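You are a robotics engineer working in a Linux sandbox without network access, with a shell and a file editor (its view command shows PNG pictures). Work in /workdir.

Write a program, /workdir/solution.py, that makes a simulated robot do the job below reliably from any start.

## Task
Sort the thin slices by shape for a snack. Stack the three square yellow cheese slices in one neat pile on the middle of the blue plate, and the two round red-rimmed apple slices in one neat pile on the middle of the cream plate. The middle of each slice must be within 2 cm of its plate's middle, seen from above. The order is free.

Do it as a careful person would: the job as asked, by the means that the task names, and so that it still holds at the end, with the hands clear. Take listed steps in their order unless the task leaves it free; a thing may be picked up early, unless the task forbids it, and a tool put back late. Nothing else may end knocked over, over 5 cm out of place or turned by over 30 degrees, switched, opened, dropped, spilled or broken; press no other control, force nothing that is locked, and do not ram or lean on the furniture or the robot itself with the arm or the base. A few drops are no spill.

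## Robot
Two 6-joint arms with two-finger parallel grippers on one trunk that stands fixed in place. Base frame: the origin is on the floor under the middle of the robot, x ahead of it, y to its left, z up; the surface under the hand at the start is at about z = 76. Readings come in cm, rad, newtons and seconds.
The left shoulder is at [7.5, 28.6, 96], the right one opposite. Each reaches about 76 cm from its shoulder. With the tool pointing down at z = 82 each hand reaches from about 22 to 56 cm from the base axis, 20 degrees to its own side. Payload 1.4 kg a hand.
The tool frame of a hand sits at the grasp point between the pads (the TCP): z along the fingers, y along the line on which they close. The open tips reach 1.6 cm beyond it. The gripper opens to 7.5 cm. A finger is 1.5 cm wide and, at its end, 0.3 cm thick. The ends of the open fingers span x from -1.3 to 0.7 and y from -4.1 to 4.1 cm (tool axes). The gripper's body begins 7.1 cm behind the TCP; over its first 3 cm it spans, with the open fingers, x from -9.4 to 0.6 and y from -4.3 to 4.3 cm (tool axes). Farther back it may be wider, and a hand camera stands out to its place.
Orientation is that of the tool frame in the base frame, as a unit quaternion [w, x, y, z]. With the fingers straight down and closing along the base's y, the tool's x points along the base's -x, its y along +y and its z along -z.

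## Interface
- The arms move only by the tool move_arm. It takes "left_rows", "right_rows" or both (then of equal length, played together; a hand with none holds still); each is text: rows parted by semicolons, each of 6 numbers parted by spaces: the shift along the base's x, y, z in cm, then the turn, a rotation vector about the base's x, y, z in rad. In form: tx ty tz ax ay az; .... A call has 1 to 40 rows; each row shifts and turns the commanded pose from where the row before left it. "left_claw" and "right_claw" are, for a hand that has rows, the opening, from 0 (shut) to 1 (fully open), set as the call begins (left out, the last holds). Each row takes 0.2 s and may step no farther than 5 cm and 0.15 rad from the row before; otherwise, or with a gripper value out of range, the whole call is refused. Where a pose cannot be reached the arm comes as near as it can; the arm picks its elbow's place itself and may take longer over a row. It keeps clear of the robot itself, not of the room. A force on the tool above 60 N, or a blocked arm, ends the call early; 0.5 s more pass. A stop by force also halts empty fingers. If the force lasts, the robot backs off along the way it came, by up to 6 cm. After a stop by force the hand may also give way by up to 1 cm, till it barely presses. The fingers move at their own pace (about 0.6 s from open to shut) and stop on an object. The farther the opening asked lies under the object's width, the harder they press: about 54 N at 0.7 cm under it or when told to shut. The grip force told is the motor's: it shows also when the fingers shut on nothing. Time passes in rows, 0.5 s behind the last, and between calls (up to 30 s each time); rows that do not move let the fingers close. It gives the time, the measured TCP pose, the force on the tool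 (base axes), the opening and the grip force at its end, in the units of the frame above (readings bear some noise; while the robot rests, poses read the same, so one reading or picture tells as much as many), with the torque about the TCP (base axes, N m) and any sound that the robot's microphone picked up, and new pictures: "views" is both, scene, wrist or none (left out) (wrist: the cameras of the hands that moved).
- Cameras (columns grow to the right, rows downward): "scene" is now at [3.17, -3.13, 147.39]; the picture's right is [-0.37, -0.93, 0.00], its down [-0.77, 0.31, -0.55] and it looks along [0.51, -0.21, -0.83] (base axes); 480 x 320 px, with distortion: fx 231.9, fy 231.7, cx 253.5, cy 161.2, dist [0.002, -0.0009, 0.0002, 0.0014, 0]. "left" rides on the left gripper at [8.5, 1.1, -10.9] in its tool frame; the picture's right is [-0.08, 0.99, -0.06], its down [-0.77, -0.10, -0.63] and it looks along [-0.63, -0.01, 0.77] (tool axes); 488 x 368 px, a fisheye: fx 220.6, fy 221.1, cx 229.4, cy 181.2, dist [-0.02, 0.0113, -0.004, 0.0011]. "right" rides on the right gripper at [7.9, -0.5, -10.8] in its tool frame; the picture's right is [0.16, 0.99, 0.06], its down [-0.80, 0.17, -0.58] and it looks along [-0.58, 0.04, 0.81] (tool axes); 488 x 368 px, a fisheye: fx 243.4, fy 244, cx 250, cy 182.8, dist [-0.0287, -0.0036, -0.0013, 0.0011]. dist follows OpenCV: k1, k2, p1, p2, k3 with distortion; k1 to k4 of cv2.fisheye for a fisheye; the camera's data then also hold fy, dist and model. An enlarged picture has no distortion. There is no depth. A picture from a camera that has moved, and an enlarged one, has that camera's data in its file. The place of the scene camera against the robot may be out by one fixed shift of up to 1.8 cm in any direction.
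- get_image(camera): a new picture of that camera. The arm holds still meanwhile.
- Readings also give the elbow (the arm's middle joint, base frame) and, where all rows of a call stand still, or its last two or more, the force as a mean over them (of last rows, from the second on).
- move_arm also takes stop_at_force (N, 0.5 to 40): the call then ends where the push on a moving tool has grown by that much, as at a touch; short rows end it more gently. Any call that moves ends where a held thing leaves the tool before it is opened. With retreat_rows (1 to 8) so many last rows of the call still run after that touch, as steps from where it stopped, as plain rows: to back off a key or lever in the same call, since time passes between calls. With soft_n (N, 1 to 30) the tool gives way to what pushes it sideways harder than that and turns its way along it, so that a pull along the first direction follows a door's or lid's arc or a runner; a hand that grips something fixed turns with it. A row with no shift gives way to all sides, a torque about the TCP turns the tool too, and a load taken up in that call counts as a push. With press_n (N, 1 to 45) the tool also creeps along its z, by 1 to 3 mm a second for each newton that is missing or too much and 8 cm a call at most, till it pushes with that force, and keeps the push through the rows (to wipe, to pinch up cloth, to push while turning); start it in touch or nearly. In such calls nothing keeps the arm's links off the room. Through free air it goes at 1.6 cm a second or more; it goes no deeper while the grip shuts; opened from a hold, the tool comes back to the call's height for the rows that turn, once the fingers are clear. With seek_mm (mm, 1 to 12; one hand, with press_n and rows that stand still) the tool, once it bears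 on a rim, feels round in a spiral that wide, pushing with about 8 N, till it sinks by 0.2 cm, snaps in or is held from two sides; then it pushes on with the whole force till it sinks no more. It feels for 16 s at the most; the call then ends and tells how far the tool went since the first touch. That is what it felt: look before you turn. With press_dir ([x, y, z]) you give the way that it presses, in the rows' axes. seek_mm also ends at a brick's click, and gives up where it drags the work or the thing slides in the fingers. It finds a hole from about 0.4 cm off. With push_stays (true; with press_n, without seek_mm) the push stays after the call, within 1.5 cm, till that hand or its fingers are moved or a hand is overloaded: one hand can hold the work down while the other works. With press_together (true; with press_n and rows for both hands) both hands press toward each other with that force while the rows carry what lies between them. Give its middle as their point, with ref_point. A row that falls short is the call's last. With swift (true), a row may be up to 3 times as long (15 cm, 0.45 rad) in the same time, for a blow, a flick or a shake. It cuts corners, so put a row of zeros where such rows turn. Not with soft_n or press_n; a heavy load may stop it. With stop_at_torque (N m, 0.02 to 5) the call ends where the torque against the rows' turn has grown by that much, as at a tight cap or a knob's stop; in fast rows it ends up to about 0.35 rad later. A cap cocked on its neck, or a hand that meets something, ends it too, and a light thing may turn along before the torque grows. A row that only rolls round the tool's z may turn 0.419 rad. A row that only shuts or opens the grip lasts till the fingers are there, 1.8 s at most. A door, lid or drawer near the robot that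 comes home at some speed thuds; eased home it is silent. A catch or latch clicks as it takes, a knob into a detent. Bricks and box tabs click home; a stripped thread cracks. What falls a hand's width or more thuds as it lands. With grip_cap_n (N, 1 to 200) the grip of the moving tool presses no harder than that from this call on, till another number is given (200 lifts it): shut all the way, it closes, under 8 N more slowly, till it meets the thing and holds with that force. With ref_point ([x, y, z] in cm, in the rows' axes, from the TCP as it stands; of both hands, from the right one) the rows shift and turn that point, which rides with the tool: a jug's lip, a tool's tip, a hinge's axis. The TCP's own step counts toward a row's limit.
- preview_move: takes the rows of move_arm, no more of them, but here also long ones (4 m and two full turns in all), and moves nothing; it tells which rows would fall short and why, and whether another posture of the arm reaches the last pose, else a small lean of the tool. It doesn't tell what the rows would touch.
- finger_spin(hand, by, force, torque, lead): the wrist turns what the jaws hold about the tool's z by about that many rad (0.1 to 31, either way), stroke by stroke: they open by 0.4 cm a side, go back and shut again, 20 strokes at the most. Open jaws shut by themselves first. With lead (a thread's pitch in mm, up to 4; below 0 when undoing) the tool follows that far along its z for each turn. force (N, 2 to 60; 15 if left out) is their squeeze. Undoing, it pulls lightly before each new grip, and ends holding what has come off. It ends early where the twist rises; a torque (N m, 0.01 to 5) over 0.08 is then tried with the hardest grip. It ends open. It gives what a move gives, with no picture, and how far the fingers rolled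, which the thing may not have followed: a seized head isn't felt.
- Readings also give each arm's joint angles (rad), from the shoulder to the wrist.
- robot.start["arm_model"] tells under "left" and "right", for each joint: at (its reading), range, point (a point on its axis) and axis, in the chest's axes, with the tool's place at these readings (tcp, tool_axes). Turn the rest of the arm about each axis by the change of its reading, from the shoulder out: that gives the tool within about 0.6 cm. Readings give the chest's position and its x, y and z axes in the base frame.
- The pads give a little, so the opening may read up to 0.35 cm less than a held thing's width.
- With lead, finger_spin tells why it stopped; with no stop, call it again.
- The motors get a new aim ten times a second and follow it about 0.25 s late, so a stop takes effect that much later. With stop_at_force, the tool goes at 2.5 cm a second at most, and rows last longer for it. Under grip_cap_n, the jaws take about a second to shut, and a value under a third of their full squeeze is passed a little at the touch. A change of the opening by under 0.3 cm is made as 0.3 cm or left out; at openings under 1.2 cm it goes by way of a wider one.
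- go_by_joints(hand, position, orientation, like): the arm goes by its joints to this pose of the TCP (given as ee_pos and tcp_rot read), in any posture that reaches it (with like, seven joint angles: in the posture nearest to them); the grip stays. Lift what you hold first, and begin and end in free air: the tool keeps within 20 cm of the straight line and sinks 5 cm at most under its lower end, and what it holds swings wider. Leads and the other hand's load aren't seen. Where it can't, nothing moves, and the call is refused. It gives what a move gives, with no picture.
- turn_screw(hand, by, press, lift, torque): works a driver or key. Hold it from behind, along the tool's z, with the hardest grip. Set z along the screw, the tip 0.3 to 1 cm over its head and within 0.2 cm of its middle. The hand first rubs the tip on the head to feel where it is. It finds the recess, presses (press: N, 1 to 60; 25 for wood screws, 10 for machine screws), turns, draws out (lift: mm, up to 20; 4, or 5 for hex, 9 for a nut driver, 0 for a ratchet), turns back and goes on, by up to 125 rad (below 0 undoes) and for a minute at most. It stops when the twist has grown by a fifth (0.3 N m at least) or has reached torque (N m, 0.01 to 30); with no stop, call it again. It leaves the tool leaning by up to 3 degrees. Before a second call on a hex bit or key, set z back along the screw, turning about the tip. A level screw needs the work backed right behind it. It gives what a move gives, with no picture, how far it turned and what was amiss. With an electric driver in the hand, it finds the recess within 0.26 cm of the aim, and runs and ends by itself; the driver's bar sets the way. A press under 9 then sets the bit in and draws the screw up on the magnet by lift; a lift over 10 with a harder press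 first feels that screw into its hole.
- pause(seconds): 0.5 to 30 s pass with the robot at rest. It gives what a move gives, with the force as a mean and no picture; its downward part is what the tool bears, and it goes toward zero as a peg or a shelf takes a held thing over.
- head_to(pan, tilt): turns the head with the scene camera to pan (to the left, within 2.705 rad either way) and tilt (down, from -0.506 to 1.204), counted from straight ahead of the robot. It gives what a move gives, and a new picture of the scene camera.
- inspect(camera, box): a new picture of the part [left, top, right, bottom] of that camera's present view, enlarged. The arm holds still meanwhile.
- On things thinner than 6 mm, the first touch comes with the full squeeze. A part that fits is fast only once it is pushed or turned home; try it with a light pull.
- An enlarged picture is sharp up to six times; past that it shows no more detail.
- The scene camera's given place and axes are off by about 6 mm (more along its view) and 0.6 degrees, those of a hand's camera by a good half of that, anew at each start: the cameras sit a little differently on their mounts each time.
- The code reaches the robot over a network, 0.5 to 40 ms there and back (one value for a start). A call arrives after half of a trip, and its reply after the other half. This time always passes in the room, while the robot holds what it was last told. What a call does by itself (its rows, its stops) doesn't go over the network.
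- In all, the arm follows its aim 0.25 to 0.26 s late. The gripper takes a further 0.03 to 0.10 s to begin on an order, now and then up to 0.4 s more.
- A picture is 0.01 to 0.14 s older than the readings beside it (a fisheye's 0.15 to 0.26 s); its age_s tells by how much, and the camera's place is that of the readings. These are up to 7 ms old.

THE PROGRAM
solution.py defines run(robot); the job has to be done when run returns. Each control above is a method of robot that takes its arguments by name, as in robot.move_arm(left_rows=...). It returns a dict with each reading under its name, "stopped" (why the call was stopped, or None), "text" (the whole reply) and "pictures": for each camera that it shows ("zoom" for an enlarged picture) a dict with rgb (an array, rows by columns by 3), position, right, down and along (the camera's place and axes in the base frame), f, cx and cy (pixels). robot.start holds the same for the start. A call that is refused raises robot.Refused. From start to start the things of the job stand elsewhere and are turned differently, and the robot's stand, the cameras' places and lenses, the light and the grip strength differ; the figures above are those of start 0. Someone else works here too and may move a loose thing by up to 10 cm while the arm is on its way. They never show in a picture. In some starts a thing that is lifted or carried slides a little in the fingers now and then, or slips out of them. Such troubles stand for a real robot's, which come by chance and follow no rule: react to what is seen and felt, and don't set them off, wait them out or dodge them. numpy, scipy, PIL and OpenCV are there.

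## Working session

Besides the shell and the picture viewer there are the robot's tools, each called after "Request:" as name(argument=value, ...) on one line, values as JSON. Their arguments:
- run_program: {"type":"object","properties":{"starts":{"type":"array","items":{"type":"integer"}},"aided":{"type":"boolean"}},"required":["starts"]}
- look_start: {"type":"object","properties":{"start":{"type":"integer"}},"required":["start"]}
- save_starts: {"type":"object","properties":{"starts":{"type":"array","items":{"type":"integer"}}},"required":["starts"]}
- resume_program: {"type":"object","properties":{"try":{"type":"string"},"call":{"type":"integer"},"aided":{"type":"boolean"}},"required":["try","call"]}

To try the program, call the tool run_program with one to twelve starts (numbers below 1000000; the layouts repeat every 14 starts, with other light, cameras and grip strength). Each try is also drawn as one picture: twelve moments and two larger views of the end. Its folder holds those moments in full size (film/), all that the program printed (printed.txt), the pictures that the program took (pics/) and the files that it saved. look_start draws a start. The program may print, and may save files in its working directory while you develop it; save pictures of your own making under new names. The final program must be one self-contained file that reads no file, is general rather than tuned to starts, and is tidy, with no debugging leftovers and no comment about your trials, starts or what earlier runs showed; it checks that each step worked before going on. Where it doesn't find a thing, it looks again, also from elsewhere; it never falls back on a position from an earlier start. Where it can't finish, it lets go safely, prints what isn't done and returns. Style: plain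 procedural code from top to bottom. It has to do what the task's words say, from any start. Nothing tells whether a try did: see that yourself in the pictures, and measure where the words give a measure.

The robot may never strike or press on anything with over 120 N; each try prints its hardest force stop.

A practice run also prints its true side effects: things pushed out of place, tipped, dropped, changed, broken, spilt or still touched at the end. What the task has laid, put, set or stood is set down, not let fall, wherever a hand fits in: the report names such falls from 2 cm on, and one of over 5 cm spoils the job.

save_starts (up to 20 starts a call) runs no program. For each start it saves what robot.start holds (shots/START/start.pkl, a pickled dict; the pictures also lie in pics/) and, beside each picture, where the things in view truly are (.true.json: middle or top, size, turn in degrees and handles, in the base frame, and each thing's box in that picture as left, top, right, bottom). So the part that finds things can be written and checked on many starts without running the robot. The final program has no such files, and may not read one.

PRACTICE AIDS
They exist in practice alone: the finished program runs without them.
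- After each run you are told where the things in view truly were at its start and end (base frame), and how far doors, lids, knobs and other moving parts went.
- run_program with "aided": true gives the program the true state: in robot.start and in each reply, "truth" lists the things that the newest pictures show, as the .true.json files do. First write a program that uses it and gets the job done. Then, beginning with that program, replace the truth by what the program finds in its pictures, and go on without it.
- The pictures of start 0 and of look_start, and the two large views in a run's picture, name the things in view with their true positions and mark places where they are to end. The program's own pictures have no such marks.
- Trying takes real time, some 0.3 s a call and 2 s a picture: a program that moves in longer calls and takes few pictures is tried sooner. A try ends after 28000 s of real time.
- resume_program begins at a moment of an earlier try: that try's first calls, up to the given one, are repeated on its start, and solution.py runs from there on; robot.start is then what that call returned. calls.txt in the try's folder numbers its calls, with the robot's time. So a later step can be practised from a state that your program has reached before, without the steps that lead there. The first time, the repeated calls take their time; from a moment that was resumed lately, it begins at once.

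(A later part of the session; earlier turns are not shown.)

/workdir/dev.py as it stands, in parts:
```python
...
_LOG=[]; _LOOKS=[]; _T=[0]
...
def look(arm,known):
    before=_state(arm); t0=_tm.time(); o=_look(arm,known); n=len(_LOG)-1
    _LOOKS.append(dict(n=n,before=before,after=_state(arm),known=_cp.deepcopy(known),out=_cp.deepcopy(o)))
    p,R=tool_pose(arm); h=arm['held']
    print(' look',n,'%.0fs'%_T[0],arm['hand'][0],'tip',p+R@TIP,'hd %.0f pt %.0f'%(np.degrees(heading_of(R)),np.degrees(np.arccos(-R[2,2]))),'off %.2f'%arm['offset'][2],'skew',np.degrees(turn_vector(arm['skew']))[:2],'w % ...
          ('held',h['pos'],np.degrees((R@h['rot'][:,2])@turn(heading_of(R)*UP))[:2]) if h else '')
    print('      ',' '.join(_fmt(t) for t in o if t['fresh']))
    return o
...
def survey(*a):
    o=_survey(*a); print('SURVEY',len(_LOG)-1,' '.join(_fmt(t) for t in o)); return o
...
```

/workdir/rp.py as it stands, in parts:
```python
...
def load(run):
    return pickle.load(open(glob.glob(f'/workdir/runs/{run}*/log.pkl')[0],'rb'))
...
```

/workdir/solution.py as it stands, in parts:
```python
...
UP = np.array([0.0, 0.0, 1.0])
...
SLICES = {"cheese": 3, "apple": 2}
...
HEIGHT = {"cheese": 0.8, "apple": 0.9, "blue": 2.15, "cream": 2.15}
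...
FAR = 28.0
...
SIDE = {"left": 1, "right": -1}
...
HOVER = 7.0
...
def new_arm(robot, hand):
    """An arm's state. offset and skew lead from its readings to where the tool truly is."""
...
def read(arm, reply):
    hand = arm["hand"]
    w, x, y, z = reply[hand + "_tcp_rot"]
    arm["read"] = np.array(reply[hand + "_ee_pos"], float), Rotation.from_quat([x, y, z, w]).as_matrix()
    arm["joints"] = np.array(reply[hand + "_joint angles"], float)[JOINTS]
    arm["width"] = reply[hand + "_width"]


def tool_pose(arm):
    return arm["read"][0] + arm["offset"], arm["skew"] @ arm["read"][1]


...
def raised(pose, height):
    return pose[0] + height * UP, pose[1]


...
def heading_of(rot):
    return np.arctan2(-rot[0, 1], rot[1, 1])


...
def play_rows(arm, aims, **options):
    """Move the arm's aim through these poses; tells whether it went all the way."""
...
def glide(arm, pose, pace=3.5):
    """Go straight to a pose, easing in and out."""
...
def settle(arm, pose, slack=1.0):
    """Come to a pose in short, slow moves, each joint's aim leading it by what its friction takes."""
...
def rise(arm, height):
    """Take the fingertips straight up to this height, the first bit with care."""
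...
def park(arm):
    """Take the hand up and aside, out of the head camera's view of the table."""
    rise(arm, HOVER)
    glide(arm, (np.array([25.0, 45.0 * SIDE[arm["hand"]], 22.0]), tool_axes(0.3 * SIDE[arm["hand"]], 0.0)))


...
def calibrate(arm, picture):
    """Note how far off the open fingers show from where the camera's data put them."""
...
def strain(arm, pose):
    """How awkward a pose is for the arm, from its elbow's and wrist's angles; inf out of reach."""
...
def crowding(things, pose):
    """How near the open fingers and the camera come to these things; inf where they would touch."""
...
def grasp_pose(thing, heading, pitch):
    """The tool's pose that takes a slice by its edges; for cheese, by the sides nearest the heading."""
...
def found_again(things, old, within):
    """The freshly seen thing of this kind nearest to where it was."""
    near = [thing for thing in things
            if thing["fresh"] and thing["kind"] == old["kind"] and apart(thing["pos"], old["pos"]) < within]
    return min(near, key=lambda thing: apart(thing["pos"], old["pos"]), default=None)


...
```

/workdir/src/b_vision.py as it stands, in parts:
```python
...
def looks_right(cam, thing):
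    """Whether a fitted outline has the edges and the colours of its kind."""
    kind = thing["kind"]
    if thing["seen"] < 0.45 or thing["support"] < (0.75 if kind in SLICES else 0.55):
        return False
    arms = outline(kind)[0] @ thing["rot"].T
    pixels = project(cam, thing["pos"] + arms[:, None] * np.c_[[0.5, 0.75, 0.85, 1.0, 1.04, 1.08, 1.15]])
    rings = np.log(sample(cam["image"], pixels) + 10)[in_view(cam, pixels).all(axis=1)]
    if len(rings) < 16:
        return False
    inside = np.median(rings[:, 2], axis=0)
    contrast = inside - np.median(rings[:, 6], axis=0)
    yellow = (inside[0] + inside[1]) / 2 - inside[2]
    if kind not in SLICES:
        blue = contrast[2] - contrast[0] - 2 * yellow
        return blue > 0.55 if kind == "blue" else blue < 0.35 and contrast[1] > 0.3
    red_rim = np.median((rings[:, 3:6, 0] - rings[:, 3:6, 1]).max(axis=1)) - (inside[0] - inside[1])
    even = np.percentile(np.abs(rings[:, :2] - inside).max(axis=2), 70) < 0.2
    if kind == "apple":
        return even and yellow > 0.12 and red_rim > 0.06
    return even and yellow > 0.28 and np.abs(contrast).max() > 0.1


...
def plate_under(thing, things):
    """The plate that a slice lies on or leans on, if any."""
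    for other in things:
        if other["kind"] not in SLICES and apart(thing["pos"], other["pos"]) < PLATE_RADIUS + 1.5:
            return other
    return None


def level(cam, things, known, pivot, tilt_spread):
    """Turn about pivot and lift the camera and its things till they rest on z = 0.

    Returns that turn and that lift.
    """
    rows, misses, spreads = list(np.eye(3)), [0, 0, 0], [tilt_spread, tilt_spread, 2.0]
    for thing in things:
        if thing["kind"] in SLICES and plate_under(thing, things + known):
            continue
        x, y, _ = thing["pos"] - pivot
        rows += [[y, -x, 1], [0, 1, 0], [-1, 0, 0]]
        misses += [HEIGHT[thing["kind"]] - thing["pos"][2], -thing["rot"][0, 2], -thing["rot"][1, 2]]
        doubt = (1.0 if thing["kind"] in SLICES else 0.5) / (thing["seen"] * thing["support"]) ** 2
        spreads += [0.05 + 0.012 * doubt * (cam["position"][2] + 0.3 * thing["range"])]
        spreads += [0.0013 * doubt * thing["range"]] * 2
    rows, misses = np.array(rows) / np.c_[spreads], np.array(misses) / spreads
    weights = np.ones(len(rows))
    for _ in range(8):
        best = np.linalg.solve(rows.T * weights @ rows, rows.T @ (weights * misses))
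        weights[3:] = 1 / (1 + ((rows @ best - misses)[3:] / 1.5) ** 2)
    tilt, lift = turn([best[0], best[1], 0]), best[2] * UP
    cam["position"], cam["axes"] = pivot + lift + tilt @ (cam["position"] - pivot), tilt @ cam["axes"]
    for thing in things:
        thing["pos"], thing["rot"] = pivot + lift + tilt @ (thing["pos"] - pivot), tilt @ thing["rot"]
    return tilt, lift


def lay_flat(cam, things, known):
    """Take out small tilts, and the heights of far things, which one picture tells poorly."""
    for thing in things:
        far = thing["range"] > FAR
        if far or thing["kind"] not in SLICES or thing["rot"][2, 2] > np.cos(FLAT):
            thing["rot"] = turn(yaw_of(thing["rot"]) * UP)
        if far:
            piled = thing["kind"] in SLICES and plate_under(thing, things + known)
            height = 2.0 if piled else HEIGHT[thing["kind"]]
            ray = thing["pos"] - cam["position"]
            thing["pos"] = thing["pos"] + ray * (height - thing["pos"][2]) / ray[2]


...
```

View /workdir/o.png

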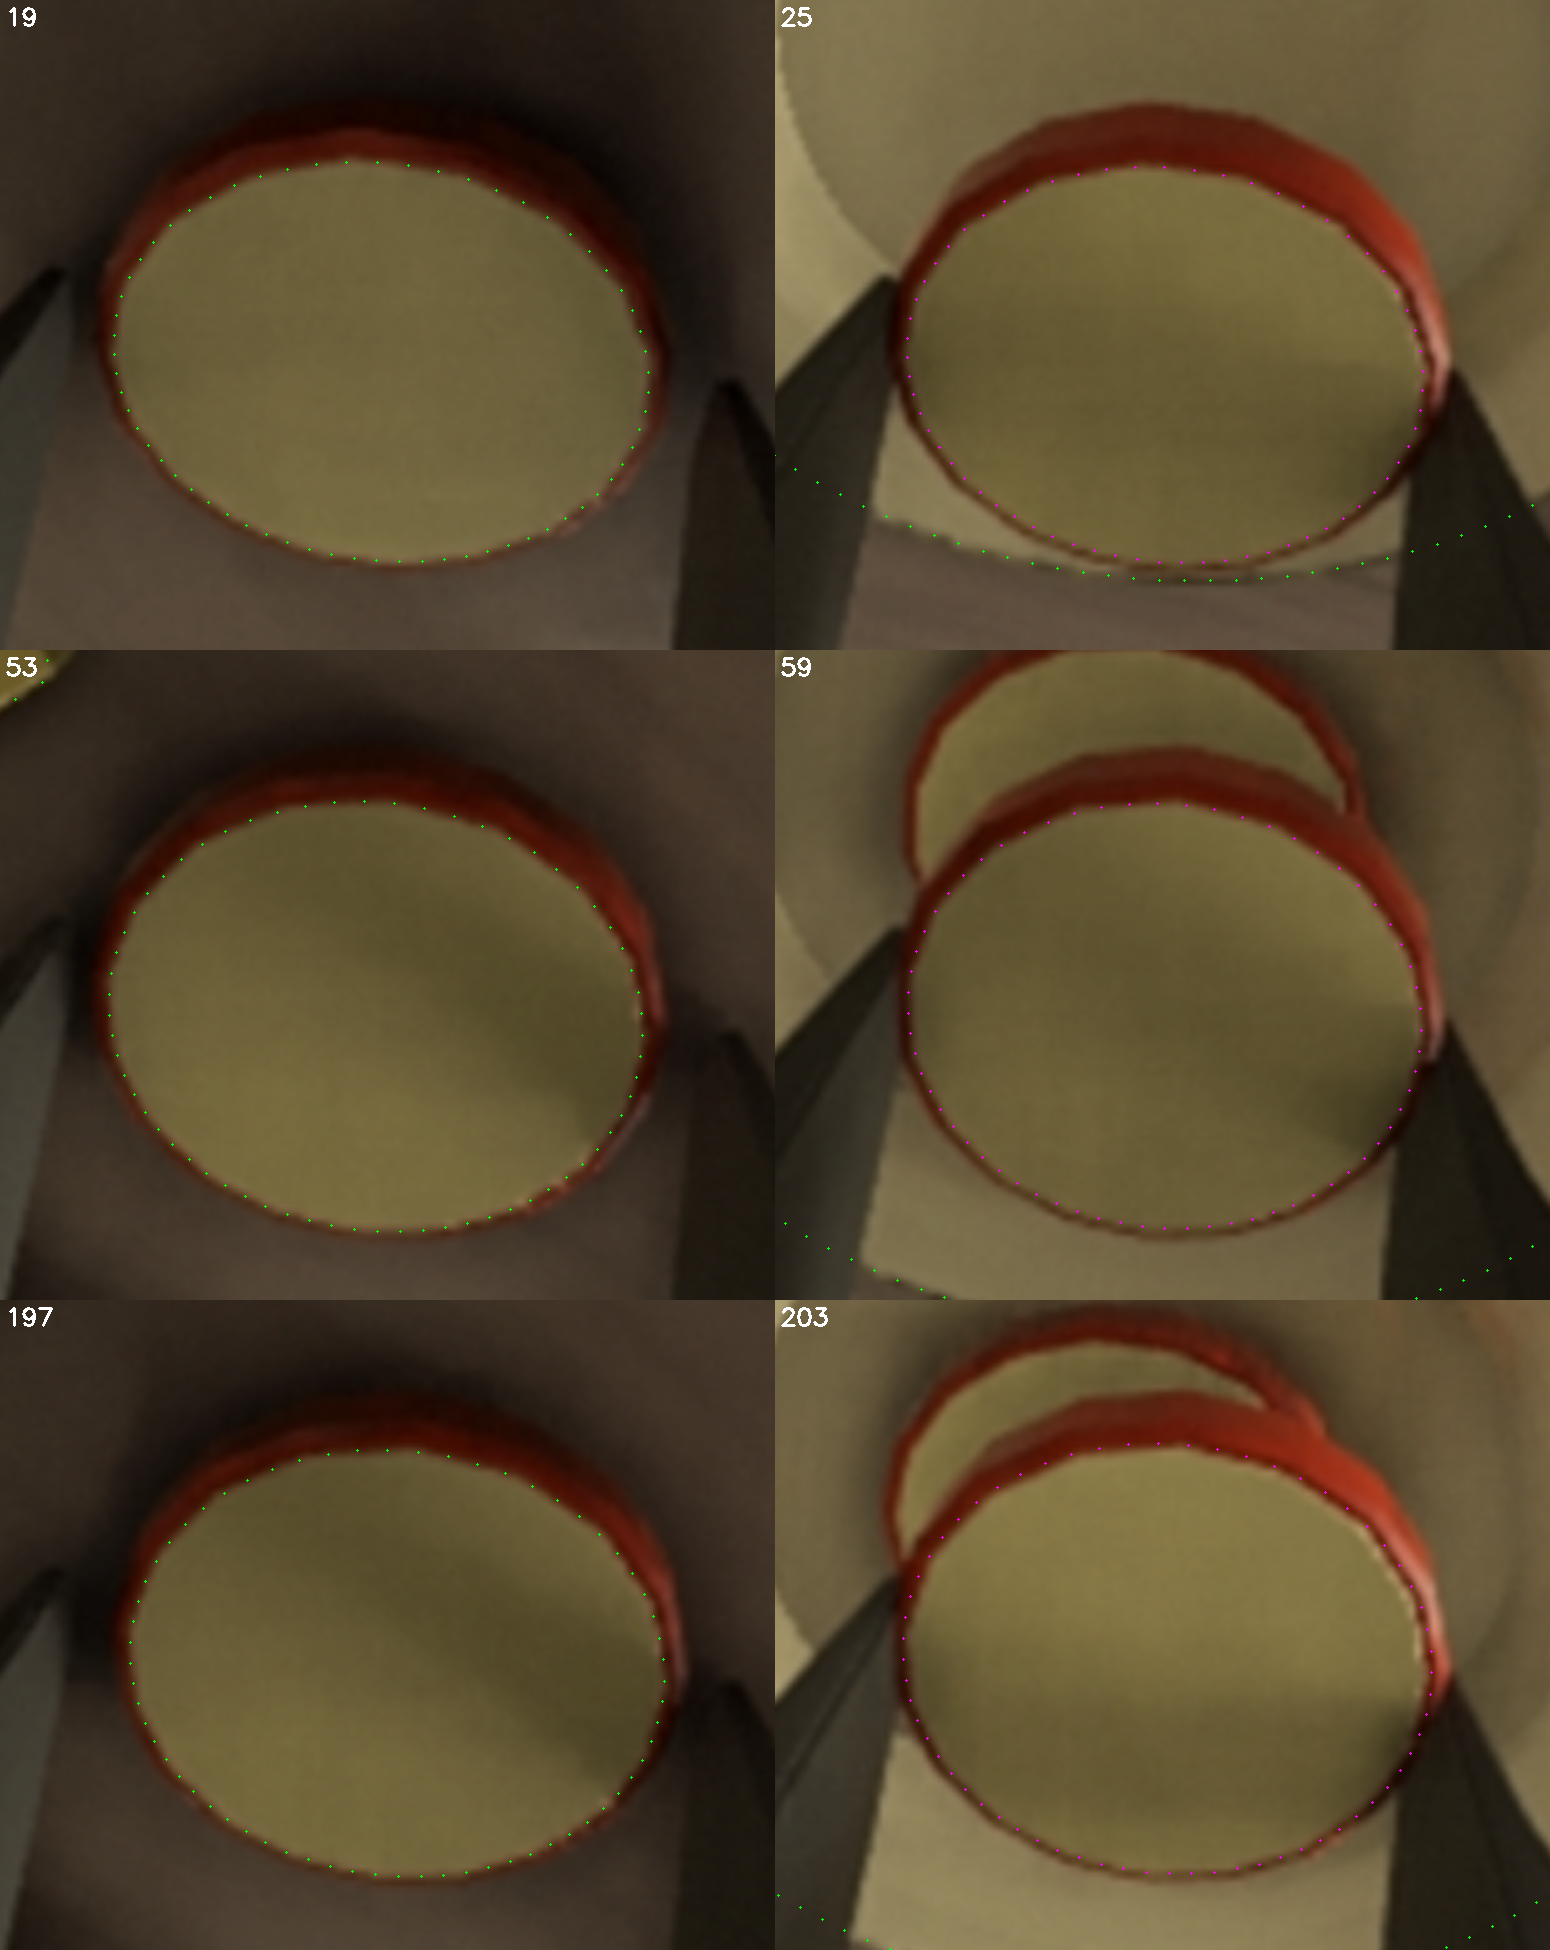

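```bash
cd /workdir; grep -B2 "fingers .* 0.0 ->" runs/009_start0/printed.txt | grep -v "^--" | cut -c1-170; python -c "
from rp import *
LOG,LK=load('009')
for i in (20,54,96,145,198,252,282,343,433):
    print(i,LOG[i-1][2]['right_ft_force'],LOG[i][2]['right_ft_force'],np.array(LOG[i][2]['right_ee_pos'])-LOG[i-1][2]['right_ee_pos'])
print([l for l in LOG[252][2]['text'].split('\n') if 'left' not in l])
for i,(n,k,o) in enumerate(LOG):
    if k.get('right_claw')==1: print(round(o['time_s']-LOG[i-1][2]['time_s'],1),end=' ')
"
```

```text
 look 19 33s r tip [24.55 -2.08  0.26] hd 60 pt 10 off -76.48 skew [-3.46  0.43] w 7.48 
       ch(34.1,12.7,0.80 y107 t0 s1.00 v0.5 r29) ch(33.0,-4.2,0.88 y167 t0 s1.00 v0.6 r17) ap(24.9,-1.7,0.90 y0 t0 s1.00 v1.0 r13)
 fingers 20 0.0 -> 6.14 4.5
 look 53 87s r tip [ 33.24 -15.53   0.34] hd 30 pt 5 off -75.89 skew [-1.71  1.88] w 7.48 
       ap(33.8,-15.4,0.95 y0 t0 s1.00 v1.0 r13) ch(34.1,-23.9,0.72 y156 t0 s0.86 v1.0 r14)
 fingers 54 0.0 -> 5.9 12.5
 look 95 148s r tip [ 33.25 -14.21   0.3 ] hd 30 pt 5 off -75.95 skew [-2.2   1.89] w 7.48 
       ap(33.7,-14.0,0.94 y0 t0 s0.98 v1.0 r13) ch(34.5,12.6,0.80 y108 t0 s0.94 v0.5 r34) ch(34.0,-23.9,0.76 y159 t0 s0.94 v1.0 r14)
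 fingers 96 0.0 -> 5.76 16.1
 look 144 220s r tip [ 31.21 -14.31   0.35] hd 30 pt 5 off -75.85 skew [-2.22  2.27] w 7.48 
       ap(31.8,-13.9,0.90 y0 t0 s1.00 v1.0 r13) ch(34.0,-23.8,0.79 y156 t0 s0.89 v1.0 r15)
 fingers 145 0.0 -> 6.38 3.6
 look 197 301s r tip [ 33.35 -14.68   0.3 ] hd 30 pt 5 off -75.90 skew [-2.26  2.11] w 7.50 
       ap(33.8,-14.4,0.87 y0 t0 s1.00 v1.0 r13) ch(35.6,12.6,0.80 y15 t0 s0.97 v0.5 r29) ch(34.0,-23.9,0.80 y156 t0 s0.84 v1.0 r14)
 fingers 198 0.0 -> 5.92 3.2
 look 251 374s r tip [ 31.54 -14.3    0.34] hd 30 pt 6 off -75.87 skew [-2.38  2.28] w 7.50 
       ap(32.0,-14.1,0.87 y0 t0 s1.00 v1.0 r13) ch(34.0,-23.9,0.84 y156 t0 s0.91 v1.0 r15)
 fingers 252 0.0 -> 7.04 5.5
 look 281 420s r tip [ 31.34 -14.31   0.33] hd 60 pt 5 off -75.89 skew [-2.73  2.21] w 7.50 
       ch(33.6,-4.4,0.84 y168 t0 s1.00 v0.7 r21) ap(31.8,-13.8,0.91 y0 t0 s0.98 v1.0 r13) ap(50.4,-18.0,1.19 y0 t0 s1.00 v0.9 r25) ch(34.1,-23.8,0.62 y158 t0 s0.97 v0.5 r
 fingers 282 0.0 -> 6.67 3.6
 look 342 508s r tip [ 31.65 -14.55   0.32] hd 60 pt 5 off -75.94 skew [-2.41  1.97] w 7.46 
       ap(31.8,-14.0,0.90 y0 t0 s1.00 v1.0 r13) ch(33.6,-4.6,0.96 y167 t0 s1.00 v0.7 r21) ap(50.4,-18.2,1.15 y0 t0 s1.00 v1.0 r25) ch(34.1,-24.0,0.53 y158 t0 s1.00 v0.6 r
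 fingers 343 0.0 -> 6.09 4.4
 look 432 626s r tip [ 33.15 -14.28   0.31] hd -0 pt 4 off -75.84 skew [-1.16  1.72] w 7.48 
       ap(34.1,-14.3,0.86 y0 t0 s1.00 v1.0 r14) ch(34.1,-23.9,0.93 y155 t0 s0.98 v0.9 r16) ch(34.2,-4.5,0.72 y168 t0 s0.98 v0.8 r17)
 fingers 433 0.0 -> 6.36 2.9
 look 508 728s r tip [ 31.54 -14.28   0.29] hd 60 pt 6 off -75.97 skew [-2.21  1.96] w 7.50 
       ap(31.7,-14.1,0.86 y0 t0 s1.00 v1.0 r13) ch(33.6,-4.6,0.89 y167 t0 s1.00 v0.7 r20) ap(50.4,-18.2,1.12 y0 t0 s1.00 v0.9 r25) ch(33.2,-24.3,1.50 y66 t0 s0.79 v0.5 r1
 fingers 509 0.0 -> 6.09 3.9
 look 577 820s r tip [ 31.81 -14.35   0.23] hd 60 pt 6 off -76.05 skew [-1.88  1.75] w 7.48 
       ap(31.9,-13.9,0.82 y0 t0 s1.00 v1.0 r13) ch(33.5,-4.8,1.04 y168 t0 s1.00 v0.7 r20) ap(50.5,-18.2,1.04 y0 t0 s1.00 v1.0 r25) ch(33.3,-24.2,1.35 y68 t0 s1.00 v0.5 r1
 fingers 578 0.0 -> 6.09 4.5
20 [0.1, 0.9, 2.9] [0.0, -0.1, 2.2] [-0.06  0.01  0.  ]
54 [0.5, 0.6, 2.9] [0.3, 0.7, 2.0] [-0.01  0.01  0.  ]
96 [0.4, 0.5, 2.6] [0.6, 1.5, 2.0] [ 0.08 -0.07 -0.01]
145 [-2.7, -1.8, 7.5] [-3.5, -2.4, 7.5] [-0.07  0.17 -0.02]
198 [-1.5, -0.4, 2.5] [-1.1, -1.5, 4.8] [-0.04  0.09 -0.02]
252 [0.6, 0.0, 7.8] [0.2, 0.7, 8.0] [-0.09  0.15 -0.02]
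282 [-0.1, -0.4, 8.7] [-2.6, -2.5, 7.9] [-0.19  0.09 -0.04]
343 [-2.1, -0.7, 5.2] [1.5, 1.1, 4.4] [-0.13  0.05 -0.02]
433 [-1.3, -0.1, 8.0] [-2.6, -0.5, 7.0] [ 0.1   0.21 -0.02]
['time_s: 379.7', 'right_ee_pos: [31.9, -13.89, 77.78]', 'right_tcp_rot: [0.073, -0.26, 0.962, 0.031]', 'right_ft_force: [0.2, 0.7, 8.0]', 'right_mean force: [0.3, 0.17, 8.32]', 'right_moment: [0.02, 0.16, 0.03]', 'right_width: 7.04', 'right_finger_force: 5.5', 'right_joint angles: [0.543, 0.436, 0.0, 2.154, 0.394, 1.552, 0.017]', 'right_elbow: [17.29, -23.2, 119.91]', "right joints allow a turn about the tool's z of: [2.094, -2.094]", 'chest position: [-0.0, -0.02, 95.99]', 'chest axes: [[1.0, 0.0, 0.0001], [0.0, 1.0, 0.0], [-0.0001, 0.0, 1.0]]', 'head pan, tilt: [0.002, 1.1]']
1.5 1.3 1.5 1.2 1.4 1.1 1.4 1.2 1.5 1.2 1.9 1.3 1.2 1.4 1.7 1.4 1.2 1.4 1.2 1.5 1.2 1.4 
```

```bash
cd /workdir; python - <<'EOF'
s=open('src/b_vision.py').read()
s=s.replace('''    even = np.percentile(np.abs(rings[:, :2] - inside).max(axis=2), 70) < 0.2
''','''    even = np.percentile(np.ptp(rings[:, :2] - inside, axis=2), 70) < 0.2
''')
s=s.replace('''        if thing["kind"] in SLICES and plate_under(thing, things + known):
            continue''','''        if thing["kind"] in SLICES and (thing["seen"] < 0.8 or plate_under(thing, things + known)):
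            continue''')
s=s.replace('''far = thing["range"] > FAR
''','''far = thing["range"] > FAR or (thing["kind"] in SLICES and thing["seen"] < 0.8)
''')
open('src/b_vision.py','w').write(s)
EOF
cat > exp.py <<'EOF'

def touch(arm):
    seq=[]
    for i in range(14):
        play_rows(arm,[raised(arm['aim'],-.075),raised(arm['aim'],-.15)])
        f=_LOG[-1][2][arm['hand']+'_ft_force'][2]; seq.append((arm['read'][0][2],f))
        if len(seq)>=4 and seq[-4][0]-seq[-1][0]<.08 and f>seq[0][1]+3: break
    print('  touch',' '.join('%.2f/%.1f'%(z-seq[-1][0],f) for z,f in seq))
def run(robot):
    arms = [new_arm(robot, hand) for hand in SIDE]
    for arm in arms:
        arm["failed"] = []
        calibrate(arm, robot.start["pictures"][arm["hand"]])
        park(arm)
    all_ = survey(robot, arms, [(0.0, 1.1)])
    rng=np.random.default_rng(int(abs(arms[0]['joints'][0])*1e4+all_[0]['pos'][0]*100))
    for t in sorted(all_,key=lambda t:-t['pos'][1]):
        arm=arms[0] if t['pos'][1]>0 else arms[1]
        if t['pos'][1]<=0 and arms[0]['read'][0][1]<40: park(arms[0])
        isplate=t['kind'] not in SLICES
        virt=lambda t: dict(t,kind='apple',pos=t['pos']+(0.45+.9-2.15)*UP) if isplate else t
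        opts=[]
        for pitch in np.radians([5,10,15,20,25,30,35]):
            o=[(strain(arm,g)+(0 if isplate else crowding([x for x in all_ if x is not t],g)),h,pitch) for h in np.arange(24)*np.pi/12 for g in [grasp_pose(virt(t),h,pitch)]]
            c,h,p=min(o)
            if c<3: opts.append((heading_of(grasp_pose(virt(t),h,p)[1]),p))
        if not opts: continue
        h,p=opts[rng.integers(len(opts))]
        things=all_; thing=t; ok=True
        print('== ',t['kind'],arm['hand'],np.degrees([h,p]))
        for height in (7,2.5,1.5,.55):
            g=raised(grasp_pose(virt(thing),h,p),height)
            if not (glide(arm,g) if height>2 else settle(arm,g)): ok=False; break
            if height==2.5: continue
            things=look(arm,things); thing=found_again(things,thing,5)
            if thing is None: ok=False; break
        if ok:
            touch(arm); things=look(arm,things); thing=found_again(things,thing,5)
            if thing:
                pos,rot=tool_pose(arm); tips=pos+np.array([[.68,3.9,1.53],[.68,-3.9,1.53]])@rot.T
                print('CONTACT',len(_LOG)-1,t['kind'],arm['hand'],'pitch %.0f'%np.degrees(p),tips[:,2]-(virt(thing)['pos'][2]-HEIGHT[virt(thing)['kind']]),tips[:,2])
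                if not isplate:
                    z=arm['read'][0][2]; g=grasp_pose(thing,h,p); g=(np.r_[g[0][:2],pos[2]+.25],g[1]); settle(arm,g)
                    W=6.4 if t['kind']=='apple' else (5.8 if abs(thing['rot'][:,0]@rot[:,1])>.7 else 5.2)
                    for mode in range(4):
                        claw,cap=[(0,5),((W-.45)/7.5,5),((W-.35)/7.5,200),(0,3)][mode]
                        out=[]
                        for i in range(3):
                            t0=_T[0]; play_rows(arm,[arm['aim']],**({'grip_cap_n':cap,arm['hand']+'_claw':claw} if i==0 else {}))
                            out.append('%.1fs %.2f %.1fN'%(_T[0]-t0,arm['width']-W,_LOG[-1][2][arm['hand']+'_finger_force']))
                        print('GRIP',t['kind'],W,'mode',mode,'dz %.2f'%(arm['read'][0][2]-z),' | '.join(out))
                        play_rows(arm,[arm['aim']],**{arm['hand']+'_claw':1})
        rise(arm,HOVER)
    for arm in arms: park(arm)
EOF
cat src/*.py exp.py dev.py > solution.py
```

```text
(no output)
```

Request:
run_program(starts=[1,2,3,4], aided=true)

```text
start 1: the program ran to its end; ended at 277 s after 209 calls; force stops 0; side effects: none; picture: runs/010_start1/film.png
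truly, at the start (base frame, cm): raclette cheese slice middle [31.2, 24.8, 75.6], turned 97.0 degrees; side plate middle [47.0, 13.0, 76.3], turned -93.0 degrees; raclette cheese slice middle [23.9, 4.4, 75.6], turned -7.0 degrees; raclette cheese slice middle [33.0, -22.1, 75.6], turned 63.0 degrees; apple slice middle [24.1, 17.1, 75.7], turned -180.0 degrees; side plate middle [50.6, -9.9, 76.3], turned -164.0 degrees; apple slice middle [29.3, -4.3, 75.7], turned 151.0 degrees
truly, at the end (base frame, cm): raclette cheese slice middle [32.1, 25.0, 75.6], turned 105.0 degrees; side plate middle [47.0, 13.0, 76.3], turned -93.0 degrees; raclette cheese slice middle [23.9, 4.4, 75.6], turned -7.0 degrees; raclette cheese slice middle [33.1, -22.1, 75.6], turned 62.0 degrees; apple slice middle [27.3, 20.7, 75.7], turned 178.0 degrees; side plate middle [50.6, -9.9, 76.3], turned -164.0 degrees; apple slice middle [29.3, -4.3, 75.7], turned 151.0 degrees
.1,3.8,0.78 y173 t0 s1.00 v1.0 r21) ap(29.8,-5.0,0.69 y0 t0 s1.00 v1.0 r21) ch(32.3,24.3,0.80 y107 t0 s0.98 v1.0 r40) ch(33.3,-22.8,0.80 y63 t0 s0.87 v0.6 r26) ap(27.4,20.2,0.90 y0 t0 s0.92 v0.9 r32) cr(51.0,-10.7,2.15 y0 t0 s0.67 v0.9 r37) bl(45.7,11.2,2.15 y0 t0 s0.66 v0.9 r39)
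   !! 140 move_arm None time_s: 189.9 | left_ee_pos: [25.03, 44.64, 97.81] | left_tcp_rot: [0.049, -0.142, 0.988, -0.031] | left_ft_force: [-2.9, -2.9, -1.4] | left_moment: [0.02, -0.08, -0.03] | left_width: 7.5 | left_finger_force: 0.0 | left_joint angles: [-0.661, -0.017, 0.0, 1.84, 1.264, 1.468, -0.372] | left_elbow: [7.18, 30.93, 122.
==  cream right [-15.   5.]
 look 145 197s r tip [49.2  -9.97  7.55] hd -14 pt 6 off -74.86 skew [ 1.86 -2.49] w 7.50 
       cr(50.8,-10.2,2.15 y0 t0 s1.00 v0.9 r20)
 look 153 206s r tip [ 50.2  -10.08   2.  ] hd -15 pt 5 off -75.03 skew [ 1.66 -2.75] w 7.50 
       cr(50.6,-10.2,2.15 y0 t0 s0.98 v0.8 r15)
 look 156 211s r tip [ 50.04 -10.03   1.17] hd -15 pt 5 off -74.99 skew [ 1.63 -2.61] w 7.50 
       cr(50.6,-10.2,2.15 y0 t0 s0.98 v0.8 r14)
  touch 0.03/2.2 0.03/2.7 0.03/2.1 0.01/3.0 0.01/4.2 0.00/4.7 0.00/5.5
 look 164 218s r tip [ 50.04 -10.02   1.17] hd -15 pt 5 off -74.94 skew [ 1.62 -2.59] w 7.49 
       cr(50.6,-10.2,2.15 y0 t0 s0.98 v0.8 r14)
CONTACT 164 cream right pitch 5 [0.7  0.74] [1.15 1.19]
==  cheese right [62.19 15.  ]
 look 168 228s r tip [ 32.08 -22.38   7.32] hd 62 pt 13 off -74.45 skew [ 0.71 -2.43] w 7.50 
       ch(33.0,-22.2,0.83 y63 t0 s1.00 v1.0 r20) cr(50.7,-10.1,2.15 y0 t0 s1.00 v0.7 r35) bl(46.7,12.6,2.15 y0 t0 s0.67 v1.0 r51)
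 look 174 235s r tip [ 32.83 -22.6    1.62] hd 63 pt 14 off -74.48 skew [-0.38 -2.39] w 7.50 
       cr(50.1,-10.7,2.15 y0 t0 s1.00 v0.5 r33) ch(33.1,-22.1,0.87 y63 t0 s1.00 v1.0 r15)
 look 176 238s r tip [ 32.88 -22.5    0.64] hd 62 pt 14 off -74.56 skew [-0.75 -2.24] w 7.50 
       ch(33.0,-22.1,0.80 y63 t0 s0.98 v1.0 r15)
  touch 0.02/2.9 0.01/4.3 0.00/6.7 0.00/8.0
 look 181 243s r tip [ 32.91 -22.54   0.5 ] hd 62 pt 14 off -74.56 skew [-0.75 -2.09] w 7.50 
       ch(33.1,-22.1,0.80 y63 t0 s1.00 v1.0 r15)
CONTACT 181 cheese right pitch 15 [0.5 0.5] [0.5 0.5]
GRIP cheese 5.2 mode 0 dz 0.34 2.3s -0.03 3.2N | 0.8s -0.03 3.1N | 0.7s -0.03 3.2N
GRIP cheese 5.2 mode 1 dz 0.34 2.3s -0.06 4.7N | 0.8s -0.06 4.9N | 0.7s -0.06 4.7N
GRIP cheese 5.2 mode 2 dz 0.34 1.1s -0.16 24.7N | 0.8s -0.16 24.4N | 0.7s -0.16 23.9N
GRIP cheese 5.2 mode 3 dz 0.34 2.3s -0.03 3.2N | 0.7s -0.03 2.7N | 0.8s -0.03 3.1N

start 2: the program ran to its end; ended at 267 s after 207 calls; force stops 0; side effects: none; picture: runs/010_start2/film.png
truly, at the start (base frame, cm): raclette cheese slice middle [31.8, 19.8, 76.0], turned 163.0 degrees; side plate middle [50.9, 5.3, 76.7], turned 165.0 degrees; raclette cheese slice middle [24.9, 0.9, 76.0], turned -108.0 degrees; raclette cheese slice middle [32.6, -25.7, 76.0], turned 46.0 degrees; apple slice middle [33.4, 7.1, 76.0], turned -167.0 degrees; side plate middle [50.3, -16.2, 76.7], turned 91.0 degrees; apple slice middle [30.8, -14.5, 76.0], turned 130.0 degrees
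truly, at the end (base frame, cm): raclette cheese slice middle [31.8, 20.0, 76.0], turned 164.0 degrees; side plate middle [50.9, 5.3, 76.7], turned 165.0 degrees; raclette cheese slice middle [24.9, 0.9, 76.0], turned -108.0 degrees; raclette cheese slice middle [32.7, -25.7, 76.0], turned 46.0 degrees; apple slice middle [33.4, 7.0, 76.0], turned -167.0 degrees; side plate middle [50.3, -16.2, 76.7], turned 91.0 degrees; apple slice middle [30.9, -14.5, 76.0], turned 130.0 degrees
nd): the held thing left the tool; the commanded pose is now the measured one time_s: 172.2 | left_ee_pos: [25.16, 44.65, 96.99] | left_tcp_rot: [-0.011, -0.148, 0.989, 0.004] | left_ft_force: [1.6, -0.5, 0.4] | left_mean force: [-2.22, -2.07, -1.43] | left_moment: [0.0, 0.01, 0.02] | left_width: 7.51 | left_finger_force: 0.1 | left_joint angles: [-0.59, 0.058, 0.0, 1.81, 1.292, 1.587, -0.29
GRIP apple 6.4 mode 2 dz 0.27 1.6s -0.37 5.4N | 0.8s -0.37 4.7N | 0.7s -0.37 4.8N
GRIP apple 6.4 mode 3 dz 0.27 1.6s -0.30 3.6N | 0.7s -0.30 4.4N | 0.8s -0.30 4.2N
==  cream right [15. 20.]
 look 139 186s r tip [ 49.27 -15.33   8.12] hd 16 pt 20 off -74.66 skew [ 2.1  -4.86] w 7.47 
       bl(51.9,5.1,2.15 y0 t0 s1.00 v0.7 r31) cr(50.4,-16.8,2.05 y0 t0 s0.97 v0.9 r20)
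 look 143 191s r tip [ 49.96 -16.99   2.05] hd 15 pt 20 off -74.61 skew [ 2.33 -5.  ] w 7.47 
       cr(50.4,-16.7,2.15 y0 t0 s0.99 v0.8 r15)
 look 147 196s r tip [ 50.01 -16.8    1.15] hd 15 pt 20 off -74.64 skew [ 2.32 -4.87] w 7.47 
       cr(50.3,-16.6,2.15 y0 t0 s0.99 v0.8 r14)
  touch 0.15/-1.0 0.18/-0.8 0.20/0.1 0.19/0.6 0.14/0.0 0.14/0.1 0.13/1.6 0.10/0.9 0.02/1.8 0.02/2.6 0.01/4.0 0.00/3.9
 look 160 208s r tip [ 50.55 -16.64   1.08] hd 15 pt 21 off -74.57 skew [ 2.37 -4.95] w 7.47 
       cr(50.3,-16.6,2.15 y0 t0 s0.97 v0.8 r14)
CONTACT 160 cream right pitch 20 [0.63 0.63] [1.08 1.08]
==  cheese right [46.14 10.  ]
 look 166 219s r tip [ 32.23 -25.16   6.72] hd 46 pt 7 off -74.84 skew [-0.22 -3.33] w 7.47 
       ap(30.9,-15.2,0.90 y0 t0 s1.00 v0.6 r24) ch(32.4,-26.6,0.80 y44 t0 s1.00 v1.0 r19) ch(25.2,-0.1,0.80 y71 t0 s0.98 v0.8 r37)
 look 169 223s r tip [ 31.93 -26.94   1.78] hd 44 pt 10 off -74.84 skew [ 0.09 -3.74] w 7.47 
       ch(32.6,-26.1,0.80 y44 t0 s1.00 v1.0 r16)
 look 174 229s r tip [ 32.25 -26.34   0.59] hd 44 pt 10 off -74.89 skew [ 0.25 -3.94] w 7.47 
       ch(32.6,-26.0,0.80 y44 t0 s1.00 v1.0 r15)
  touch 0.07/-0.4 0.05/-0.1 0.04/2.5 -0.01/2.1 0.00/4.5
 look 180 235s r tip [ 32.63 -26.26   0.52] hd 44 pt 11 off -74.90 skew [ 0.5  -3.95] w 7.47 
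       ch(32.6,-26.0,0.80 y44 t0 s1.00 v1.0 r15)
CONTACT 180 cheese right pitch 10 [0.51 0.54] [0.51 0.54]
GRIP cheese 5.2 mode 0 dz 0.40 2.3s -0.09 6.6N | 0.8s -0.09 6.7N | 0.7s -0.09 7.0N
GRIP cheese 5.2 mode 1 dz 0.52 2.1s -0.06 2.5N | 1.2s -0.09 6.5N | 0.8s -0.09 6.1N
GRIP cheese 5.2 mode 2 dz 0.52 1.0s -0.17 16.7N | 0.7s -0.17 17.5N | 0.7s -0.17 17.6N
GRIP cheese 5.2 mode 3 dz 0.52 2.3s -0.06 2.9N | 0.7s -0.06 3.3N | 0.8s -0.06 3.2N

start 3: the program ran to its end; ended at 280 s after 222 calls; force stops 0; side effects: apple slice broken; picture: runs/010_start3/film.png
truly, at the start (base frame, cm): raclette cheese slice middle [36.1, 21.7, 76.1], turned -123.0 degrees; side plate middle [50.8, 14.9, 76.8], turned -162.0 degrees; raclette cheese slice middle [33.8, 2.5, 76.1], turned 176.0 degrees; raclette cheese slice middle [36.5, -18.2, 76.1], turned -168.0 degrees; apple slice middle [36.0, 9.7, 76.1], turned -14.0 degrees; side plate middle [50.1, -9.0, 76.8], turned -174.0 degrees; apple slice middle [31.2, -6.4, 76.1], turned -7.0 degrees
truly, at the end (base frame, cm): raclette cheese slice middle [36.1, 21.6, 76.1], turned -124.0 degrees; side plate middle [51.0, 14.9, 76.8], turned -163.0 degrees; raclette cheese slice middle [33.9, 2.5, 76.1], turned 175.0 degrees; raclette cheese slice middle [36.5, -18.1, 76.1], turned -168.0 degrees; apple slice middle [26.8, 12.7, 76.1], turned -14.0 degrees; side plate middle [50.1, -9.0, 76.8], turned -174.0 degrees; apple slice middle [31.1, -6.3, 76.1], turned -7.0 degrees
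0.44 0.1N | 0.7s -0.44 0.1N
GRIP apple 6.4 mode 2 dz 0.34 0.9s -0.34 0.1N | 0.7s -0.34 0.0N | 0.7s -0.34 0.1N
GRIP apple 6.4 mode 3 dz 0.34 1.9s -0.79 3.2N | 0.7s -0.79 3.3N | 0.7s -0.79 3.6N
==  cream right [30. 25.]
 look 162 207s r tip [50.16 -9.63  8.21] hd 31 pt 25 off -75.84 skew [-1.66  1.74] w 7.50 
       cr(50.1,-8.2,2.10 y0 t0 s1.00 v0.9 r19) bl(53.9,14.9,2.15 y0 t0 s0.82 v0.7 r33)
 look 167 213s r tip [50.   -8.29  2.14] hd 30 pt 25 off -75.90 skew [-1.52  2.22] w 7.50 
       cr(49.9,-7.9,2.15 y0 t0 s0.98 v0.8 r14) bl(53.0,15.6,2.15 y0 t0 s0.85 v0.6 r34)
 look 170 217s r tip [49.62 -8.23  1.31] hd 30 pt 25 off -75.86 skew [-2.12  1.81] w 7.50 
       cr(50.0,-8.0,2.13 y0 t0 s0.92 v0.8 r14) bl(53.3,16.8,2.15 y0 t0 s0.82 v0.5 r34)
  touch 0.15/1.4 0.13/2.0 0.04/2.7 0.03/3.0 0.00/3.6 0.00/5.2
 look 177 224s r tip [49.66 -8.08  1.03] hd 30 pt 26 off -75.85 skew [-1.94  1.18] w 7.50 
       bl(53.2,17.4,2.15 y0 t0 s0.79 v0.5 r35) cr(50.4,-7.7,2.12 y0 t0 s0.64 v0.8 r15)
CONTACT 177 cream right pitch 25 [0.54 0.68] [0.95 1.1 ]
==  cheese right [11.47  5.  ]
 look 182 233s r tip [ 36.27 -18.87   7.47] hd 12 pt 4 off -75.41 skew [-1.01  2.42] w 7.50 
       ch(36.6,-17.8,1.07 y8 t0 s1.00 v1.0 r20) ch(35.4,3.2,0.80 y171 t0 s1.00 v1.0 r31) cr(50.7,-9.7,2.15 y0 t0 s1.00 v0.7 r31) ap(32.3,-4.4,-0.13 y0 t0 s1.00 v1.0 r26)
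 look 187 239s r tip [ 35.87 -17.92   1.85] hd 8 pt 4 off -75.44 skew [-0.86  3.26] w 7.50 
       ch(35.2,3.5,0.89 y171 t0 s1.00 v1.0 r27) ch(36.5,-17.4,0.90 y8 t0 s1.00 v1.0 r16) ap(32.1,-4.1,0.15 y0 t0 s1.00 v1.0 r21) bl(52.2,14.0,2.15 y0 t0 s0.66 v0.6 r43)
 look 190 242s r tip [ 35.85 -17.65   0.92] hd 8 pt 5 off -75.40 skew [-1.25  3.58] w 7.50 
       ch(35.2,3.5,0.86 y171 t0 s1.00 v0.9 r27) ap(32.2,-4.1,0.26 y0 t0 s1.00 v1.0 r20) ch(36.5,-17.5,0.96 y8 t0 s0.95 v1.0 r15)
  touch 0.28/1.3 0.27/2.4 0.03/3.5 0.03/2.0 0.01/4.3 0.00/5.3
 look 197 249s r tip [ 35.87 -17.62   0.55] hd 8 pt 4 off -75.29 skew [-1.16  3.97] w 7.49 
       ch(35.2,3.5,0.97 y171 t0 s1.00 v0.9 r26) ap(32.2,-4.1,0.40 y0 t0 s1.00 v1.0 r20) ch(36.5,-17.4,0.95 y8 t0 s0.89 v1.0 r15)
CONTACT 197 cheese right pitch 5 [0.36 0.43] [0.51 0.58]
GRIP cheese 5.2 mode 0 dz 0.16 2.4s -0.03 4.0N | 0.7s -0.03 3.4N | 0.7s -0.03 3.7N
GRIP cheese 5.2 mode 1 dz 0.16 2.1s -0.03 5.0N | 0.7s -0.03 4.8N | 0.7s -0.03 4.1N
GRIP cheese 5.2 mode 2 dz 0.17 0.9s -0.13 20.0N | 0.8s -0.13 20.4N | 0.7s -0.13 19.3N
GRIP cheese 5.2 mode 3 dz 0.17 2.1s -0.03 5.1N | 0.7s -0.03 5.1N | 0.7s -0.03 4.9N

start 4: the program ran to its end; ended at 333 s after 259 calls; force stops 0; side effects: none; picture: runs/010_start4/film.png
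truly, at the start (base frame, cm): raclette cheese slice middle [29.9, 30.4, 76.4], turned 14.0 degrees; side plate middle [54.4, 19.8, 77.1], turned 76.0 degrees; raclette cheese slice middle [29.3, 5.0, 76.4], turned 136.0 degrees; raclette cheese slice middle [39.2, -16.2, 76.4], turned -12.0 degrees; apple slice middle [25.5, 14.7, 76.5], turned 58.0 degrees; side plate middle [53.1, -4.7, 77.1], turned -163.0 degrees; apple slice middle [33.4, -5.8, 76.5], turned -85.0 degrees
truly, at the end (base frame, cm): raclette cheese slice middle [29.9, 30.2, 76.4], turned 14.0 degrees; side plate middle [54.6, 19.8, 77.1], turned 76.0 degrees; raclette cheese slice middle [29.4, 5.1, 76.4], turned 136.0 degrees; raclette cheese slice middle [39.2, -16.2, 76.4], turned -12.0 degrees; apple slice middle [25.4, 14.7, 76.5], turned 58.0 degrees; side plate middle [53.4, -4.4, 77.1], turned -163.0 degrees; apple slice middle [33.5, -5.8, 76.5], turned -86.0 degrees
4,-5.2,0.90 y0 t0 s1.00 v1.0 r15)
  touch 0.50/0.1 0.57/0.9 0.57/0.5 0.55/2.4 0.36/1.7 0.21/2.1 0.04/1.9 0.01/3.4 0.00/3.5 0.00/5.0
 look 195 253s r tip [33.89 -4.86  0.17] hd 75 pt 31 off -76.22 skew [0.77 2.35] w 7.50 
       ap(33.4,-5.2,0.91 y0 t0 s0.95 v0.9 r14) cr(25.4,9.8,2.15 y0 t0 s0.56 v0.7 r29)
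CONTACT 195 apple right pitch 30 [0.15 0.17] [0.16 0.18]
GRIP apple 6.4 mode 0 dz 0.38 1.6s -0.30 3.6N | 0.7s -0.30 3.5N | 0.8s -0.30 3.5N
GRIP apple 6.4 mode 1 dz 0.36 1.4s -0.31 3.6N | 0.7s -0.31 3.9N | 0.8s -0.31 4.0N
   !! 208 move_arm stopped in row 1 (right hand): the held thing left the tool; the commanded pose is now the measured one time_s: 267.4 | left_ee_pos: [25.02, 44.78, 97.67] | left_tcp_rot: [-0.029, -0.149, 0.988, 0.014] | left_ft_force: [0.1, 0.2, -0.1] | left_mean force: [-1.99, -2.32, -1.41] | left_moment: [0.01, -0.04, -0.03] | left_width: 7.46 | left_finger_force: 0.0 | left_joint angles: [-0.576, 0.075, 0.0, 1.772, 1.335, 1.62, -
GRIP apple 6.4 mode 2 dz 0.34 1.6s -0.38 5.7N | 0.7s -0.38 5.4N | 0.8s -0.38 5.7N
GRIP apple 6.4 mode 3 dz 0.34 1.6s -0.31 3.6N | 0.7s -0.31 3.6N | 0.8s -0.31 3.4N
==  cheese right [-11.11  20.  ]
 look 220 284s r tip [ 37.56 -16.82   7.88] hd -10 pt 21 off -75.64 skew [0.93 1.57] w 7.50 
       ap(33.1,-5.7,1.08 y0 t0 s1.00 v0.9 r20) ch(39.5,-16.2,0.69 y171 t0 s1.00 v1.0 r21) cr(52.5,-4.3,2.15 y0 t0 s0.77 v0.8 r32)
 look 225 290s r tip [ 39.05 -16.14   1.42] hd -9 pt 20 off -75.75 skew [1.71 1.61] w 7.50 
       ap(33.4,-5.2,0.90 y0 t0 s1.00 v0.6 r14) cr(53.0,-3.7,2.15 y0 t0 s1.00 v0.6 r29) ch(39.5,-16.1,0.83 y170 t0 s0.91 v1.0 r15)
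 look 228 294s r tip [ 39.06 -16.05   0.86] hd -9 pt 20 off -75.74 skew [1.67 1.65] w 7.50 
       ap(33.3,-5.1,0.90 y0 t0 s1.00 v0.6 r14) cr(52.8,-3.6,2.15 y0 t0 s1.00 v0.6 r29) ch(39.4,-16.0,0.84 y171 t0 s0.88 v1.0 r15)
  touch 0.11/1.2 0.03/1.9 0.03/2.7 0.01/4.7 0.00/6.1
 look 234 300s r tip [ 39.09 -16.09   0.44] hd -9 pt 21 off -75.79 skew [1.64 0.73] w 7.48 
       ap(33.3,-5.3,0.90 y0 t0 s1.00 v0.6 r14) cr(53.1,-3.4,2.15 y0 t0 s1.00 v0.6 r29) ch(39.6,-16.0,0.79 y171 t0 s0.89 v1.0 r15)
CONTACT 234 cheese right pitch 20 [0.46 0.46] [0.45 0.44]
GRIP cheese 5.2 mode 0 dz 0.29 2.4s -0.08 6.9N | 0.7s -0.08 7.1N | 0.8s -0.08 6.8N
GRIP cheese 5.2 mode 1 dz 0.29 2.2s -0.03 2.9N | 0.7s -0.03 3.1N | 0.8s -0.03 3.5N
GRIP cheese 5.2 mode 2 dz 0.29 1.0s -0.13 15.0N | 0.7s -0.13 14.3N | 0.8s -0.13 14.8N
GRIP cheese 5.2 mode 3 dz 0.29 2.2s -0.05 3.8N | 0.7s -0.05 4.5N | 0.8s -0.05 4.0N
```

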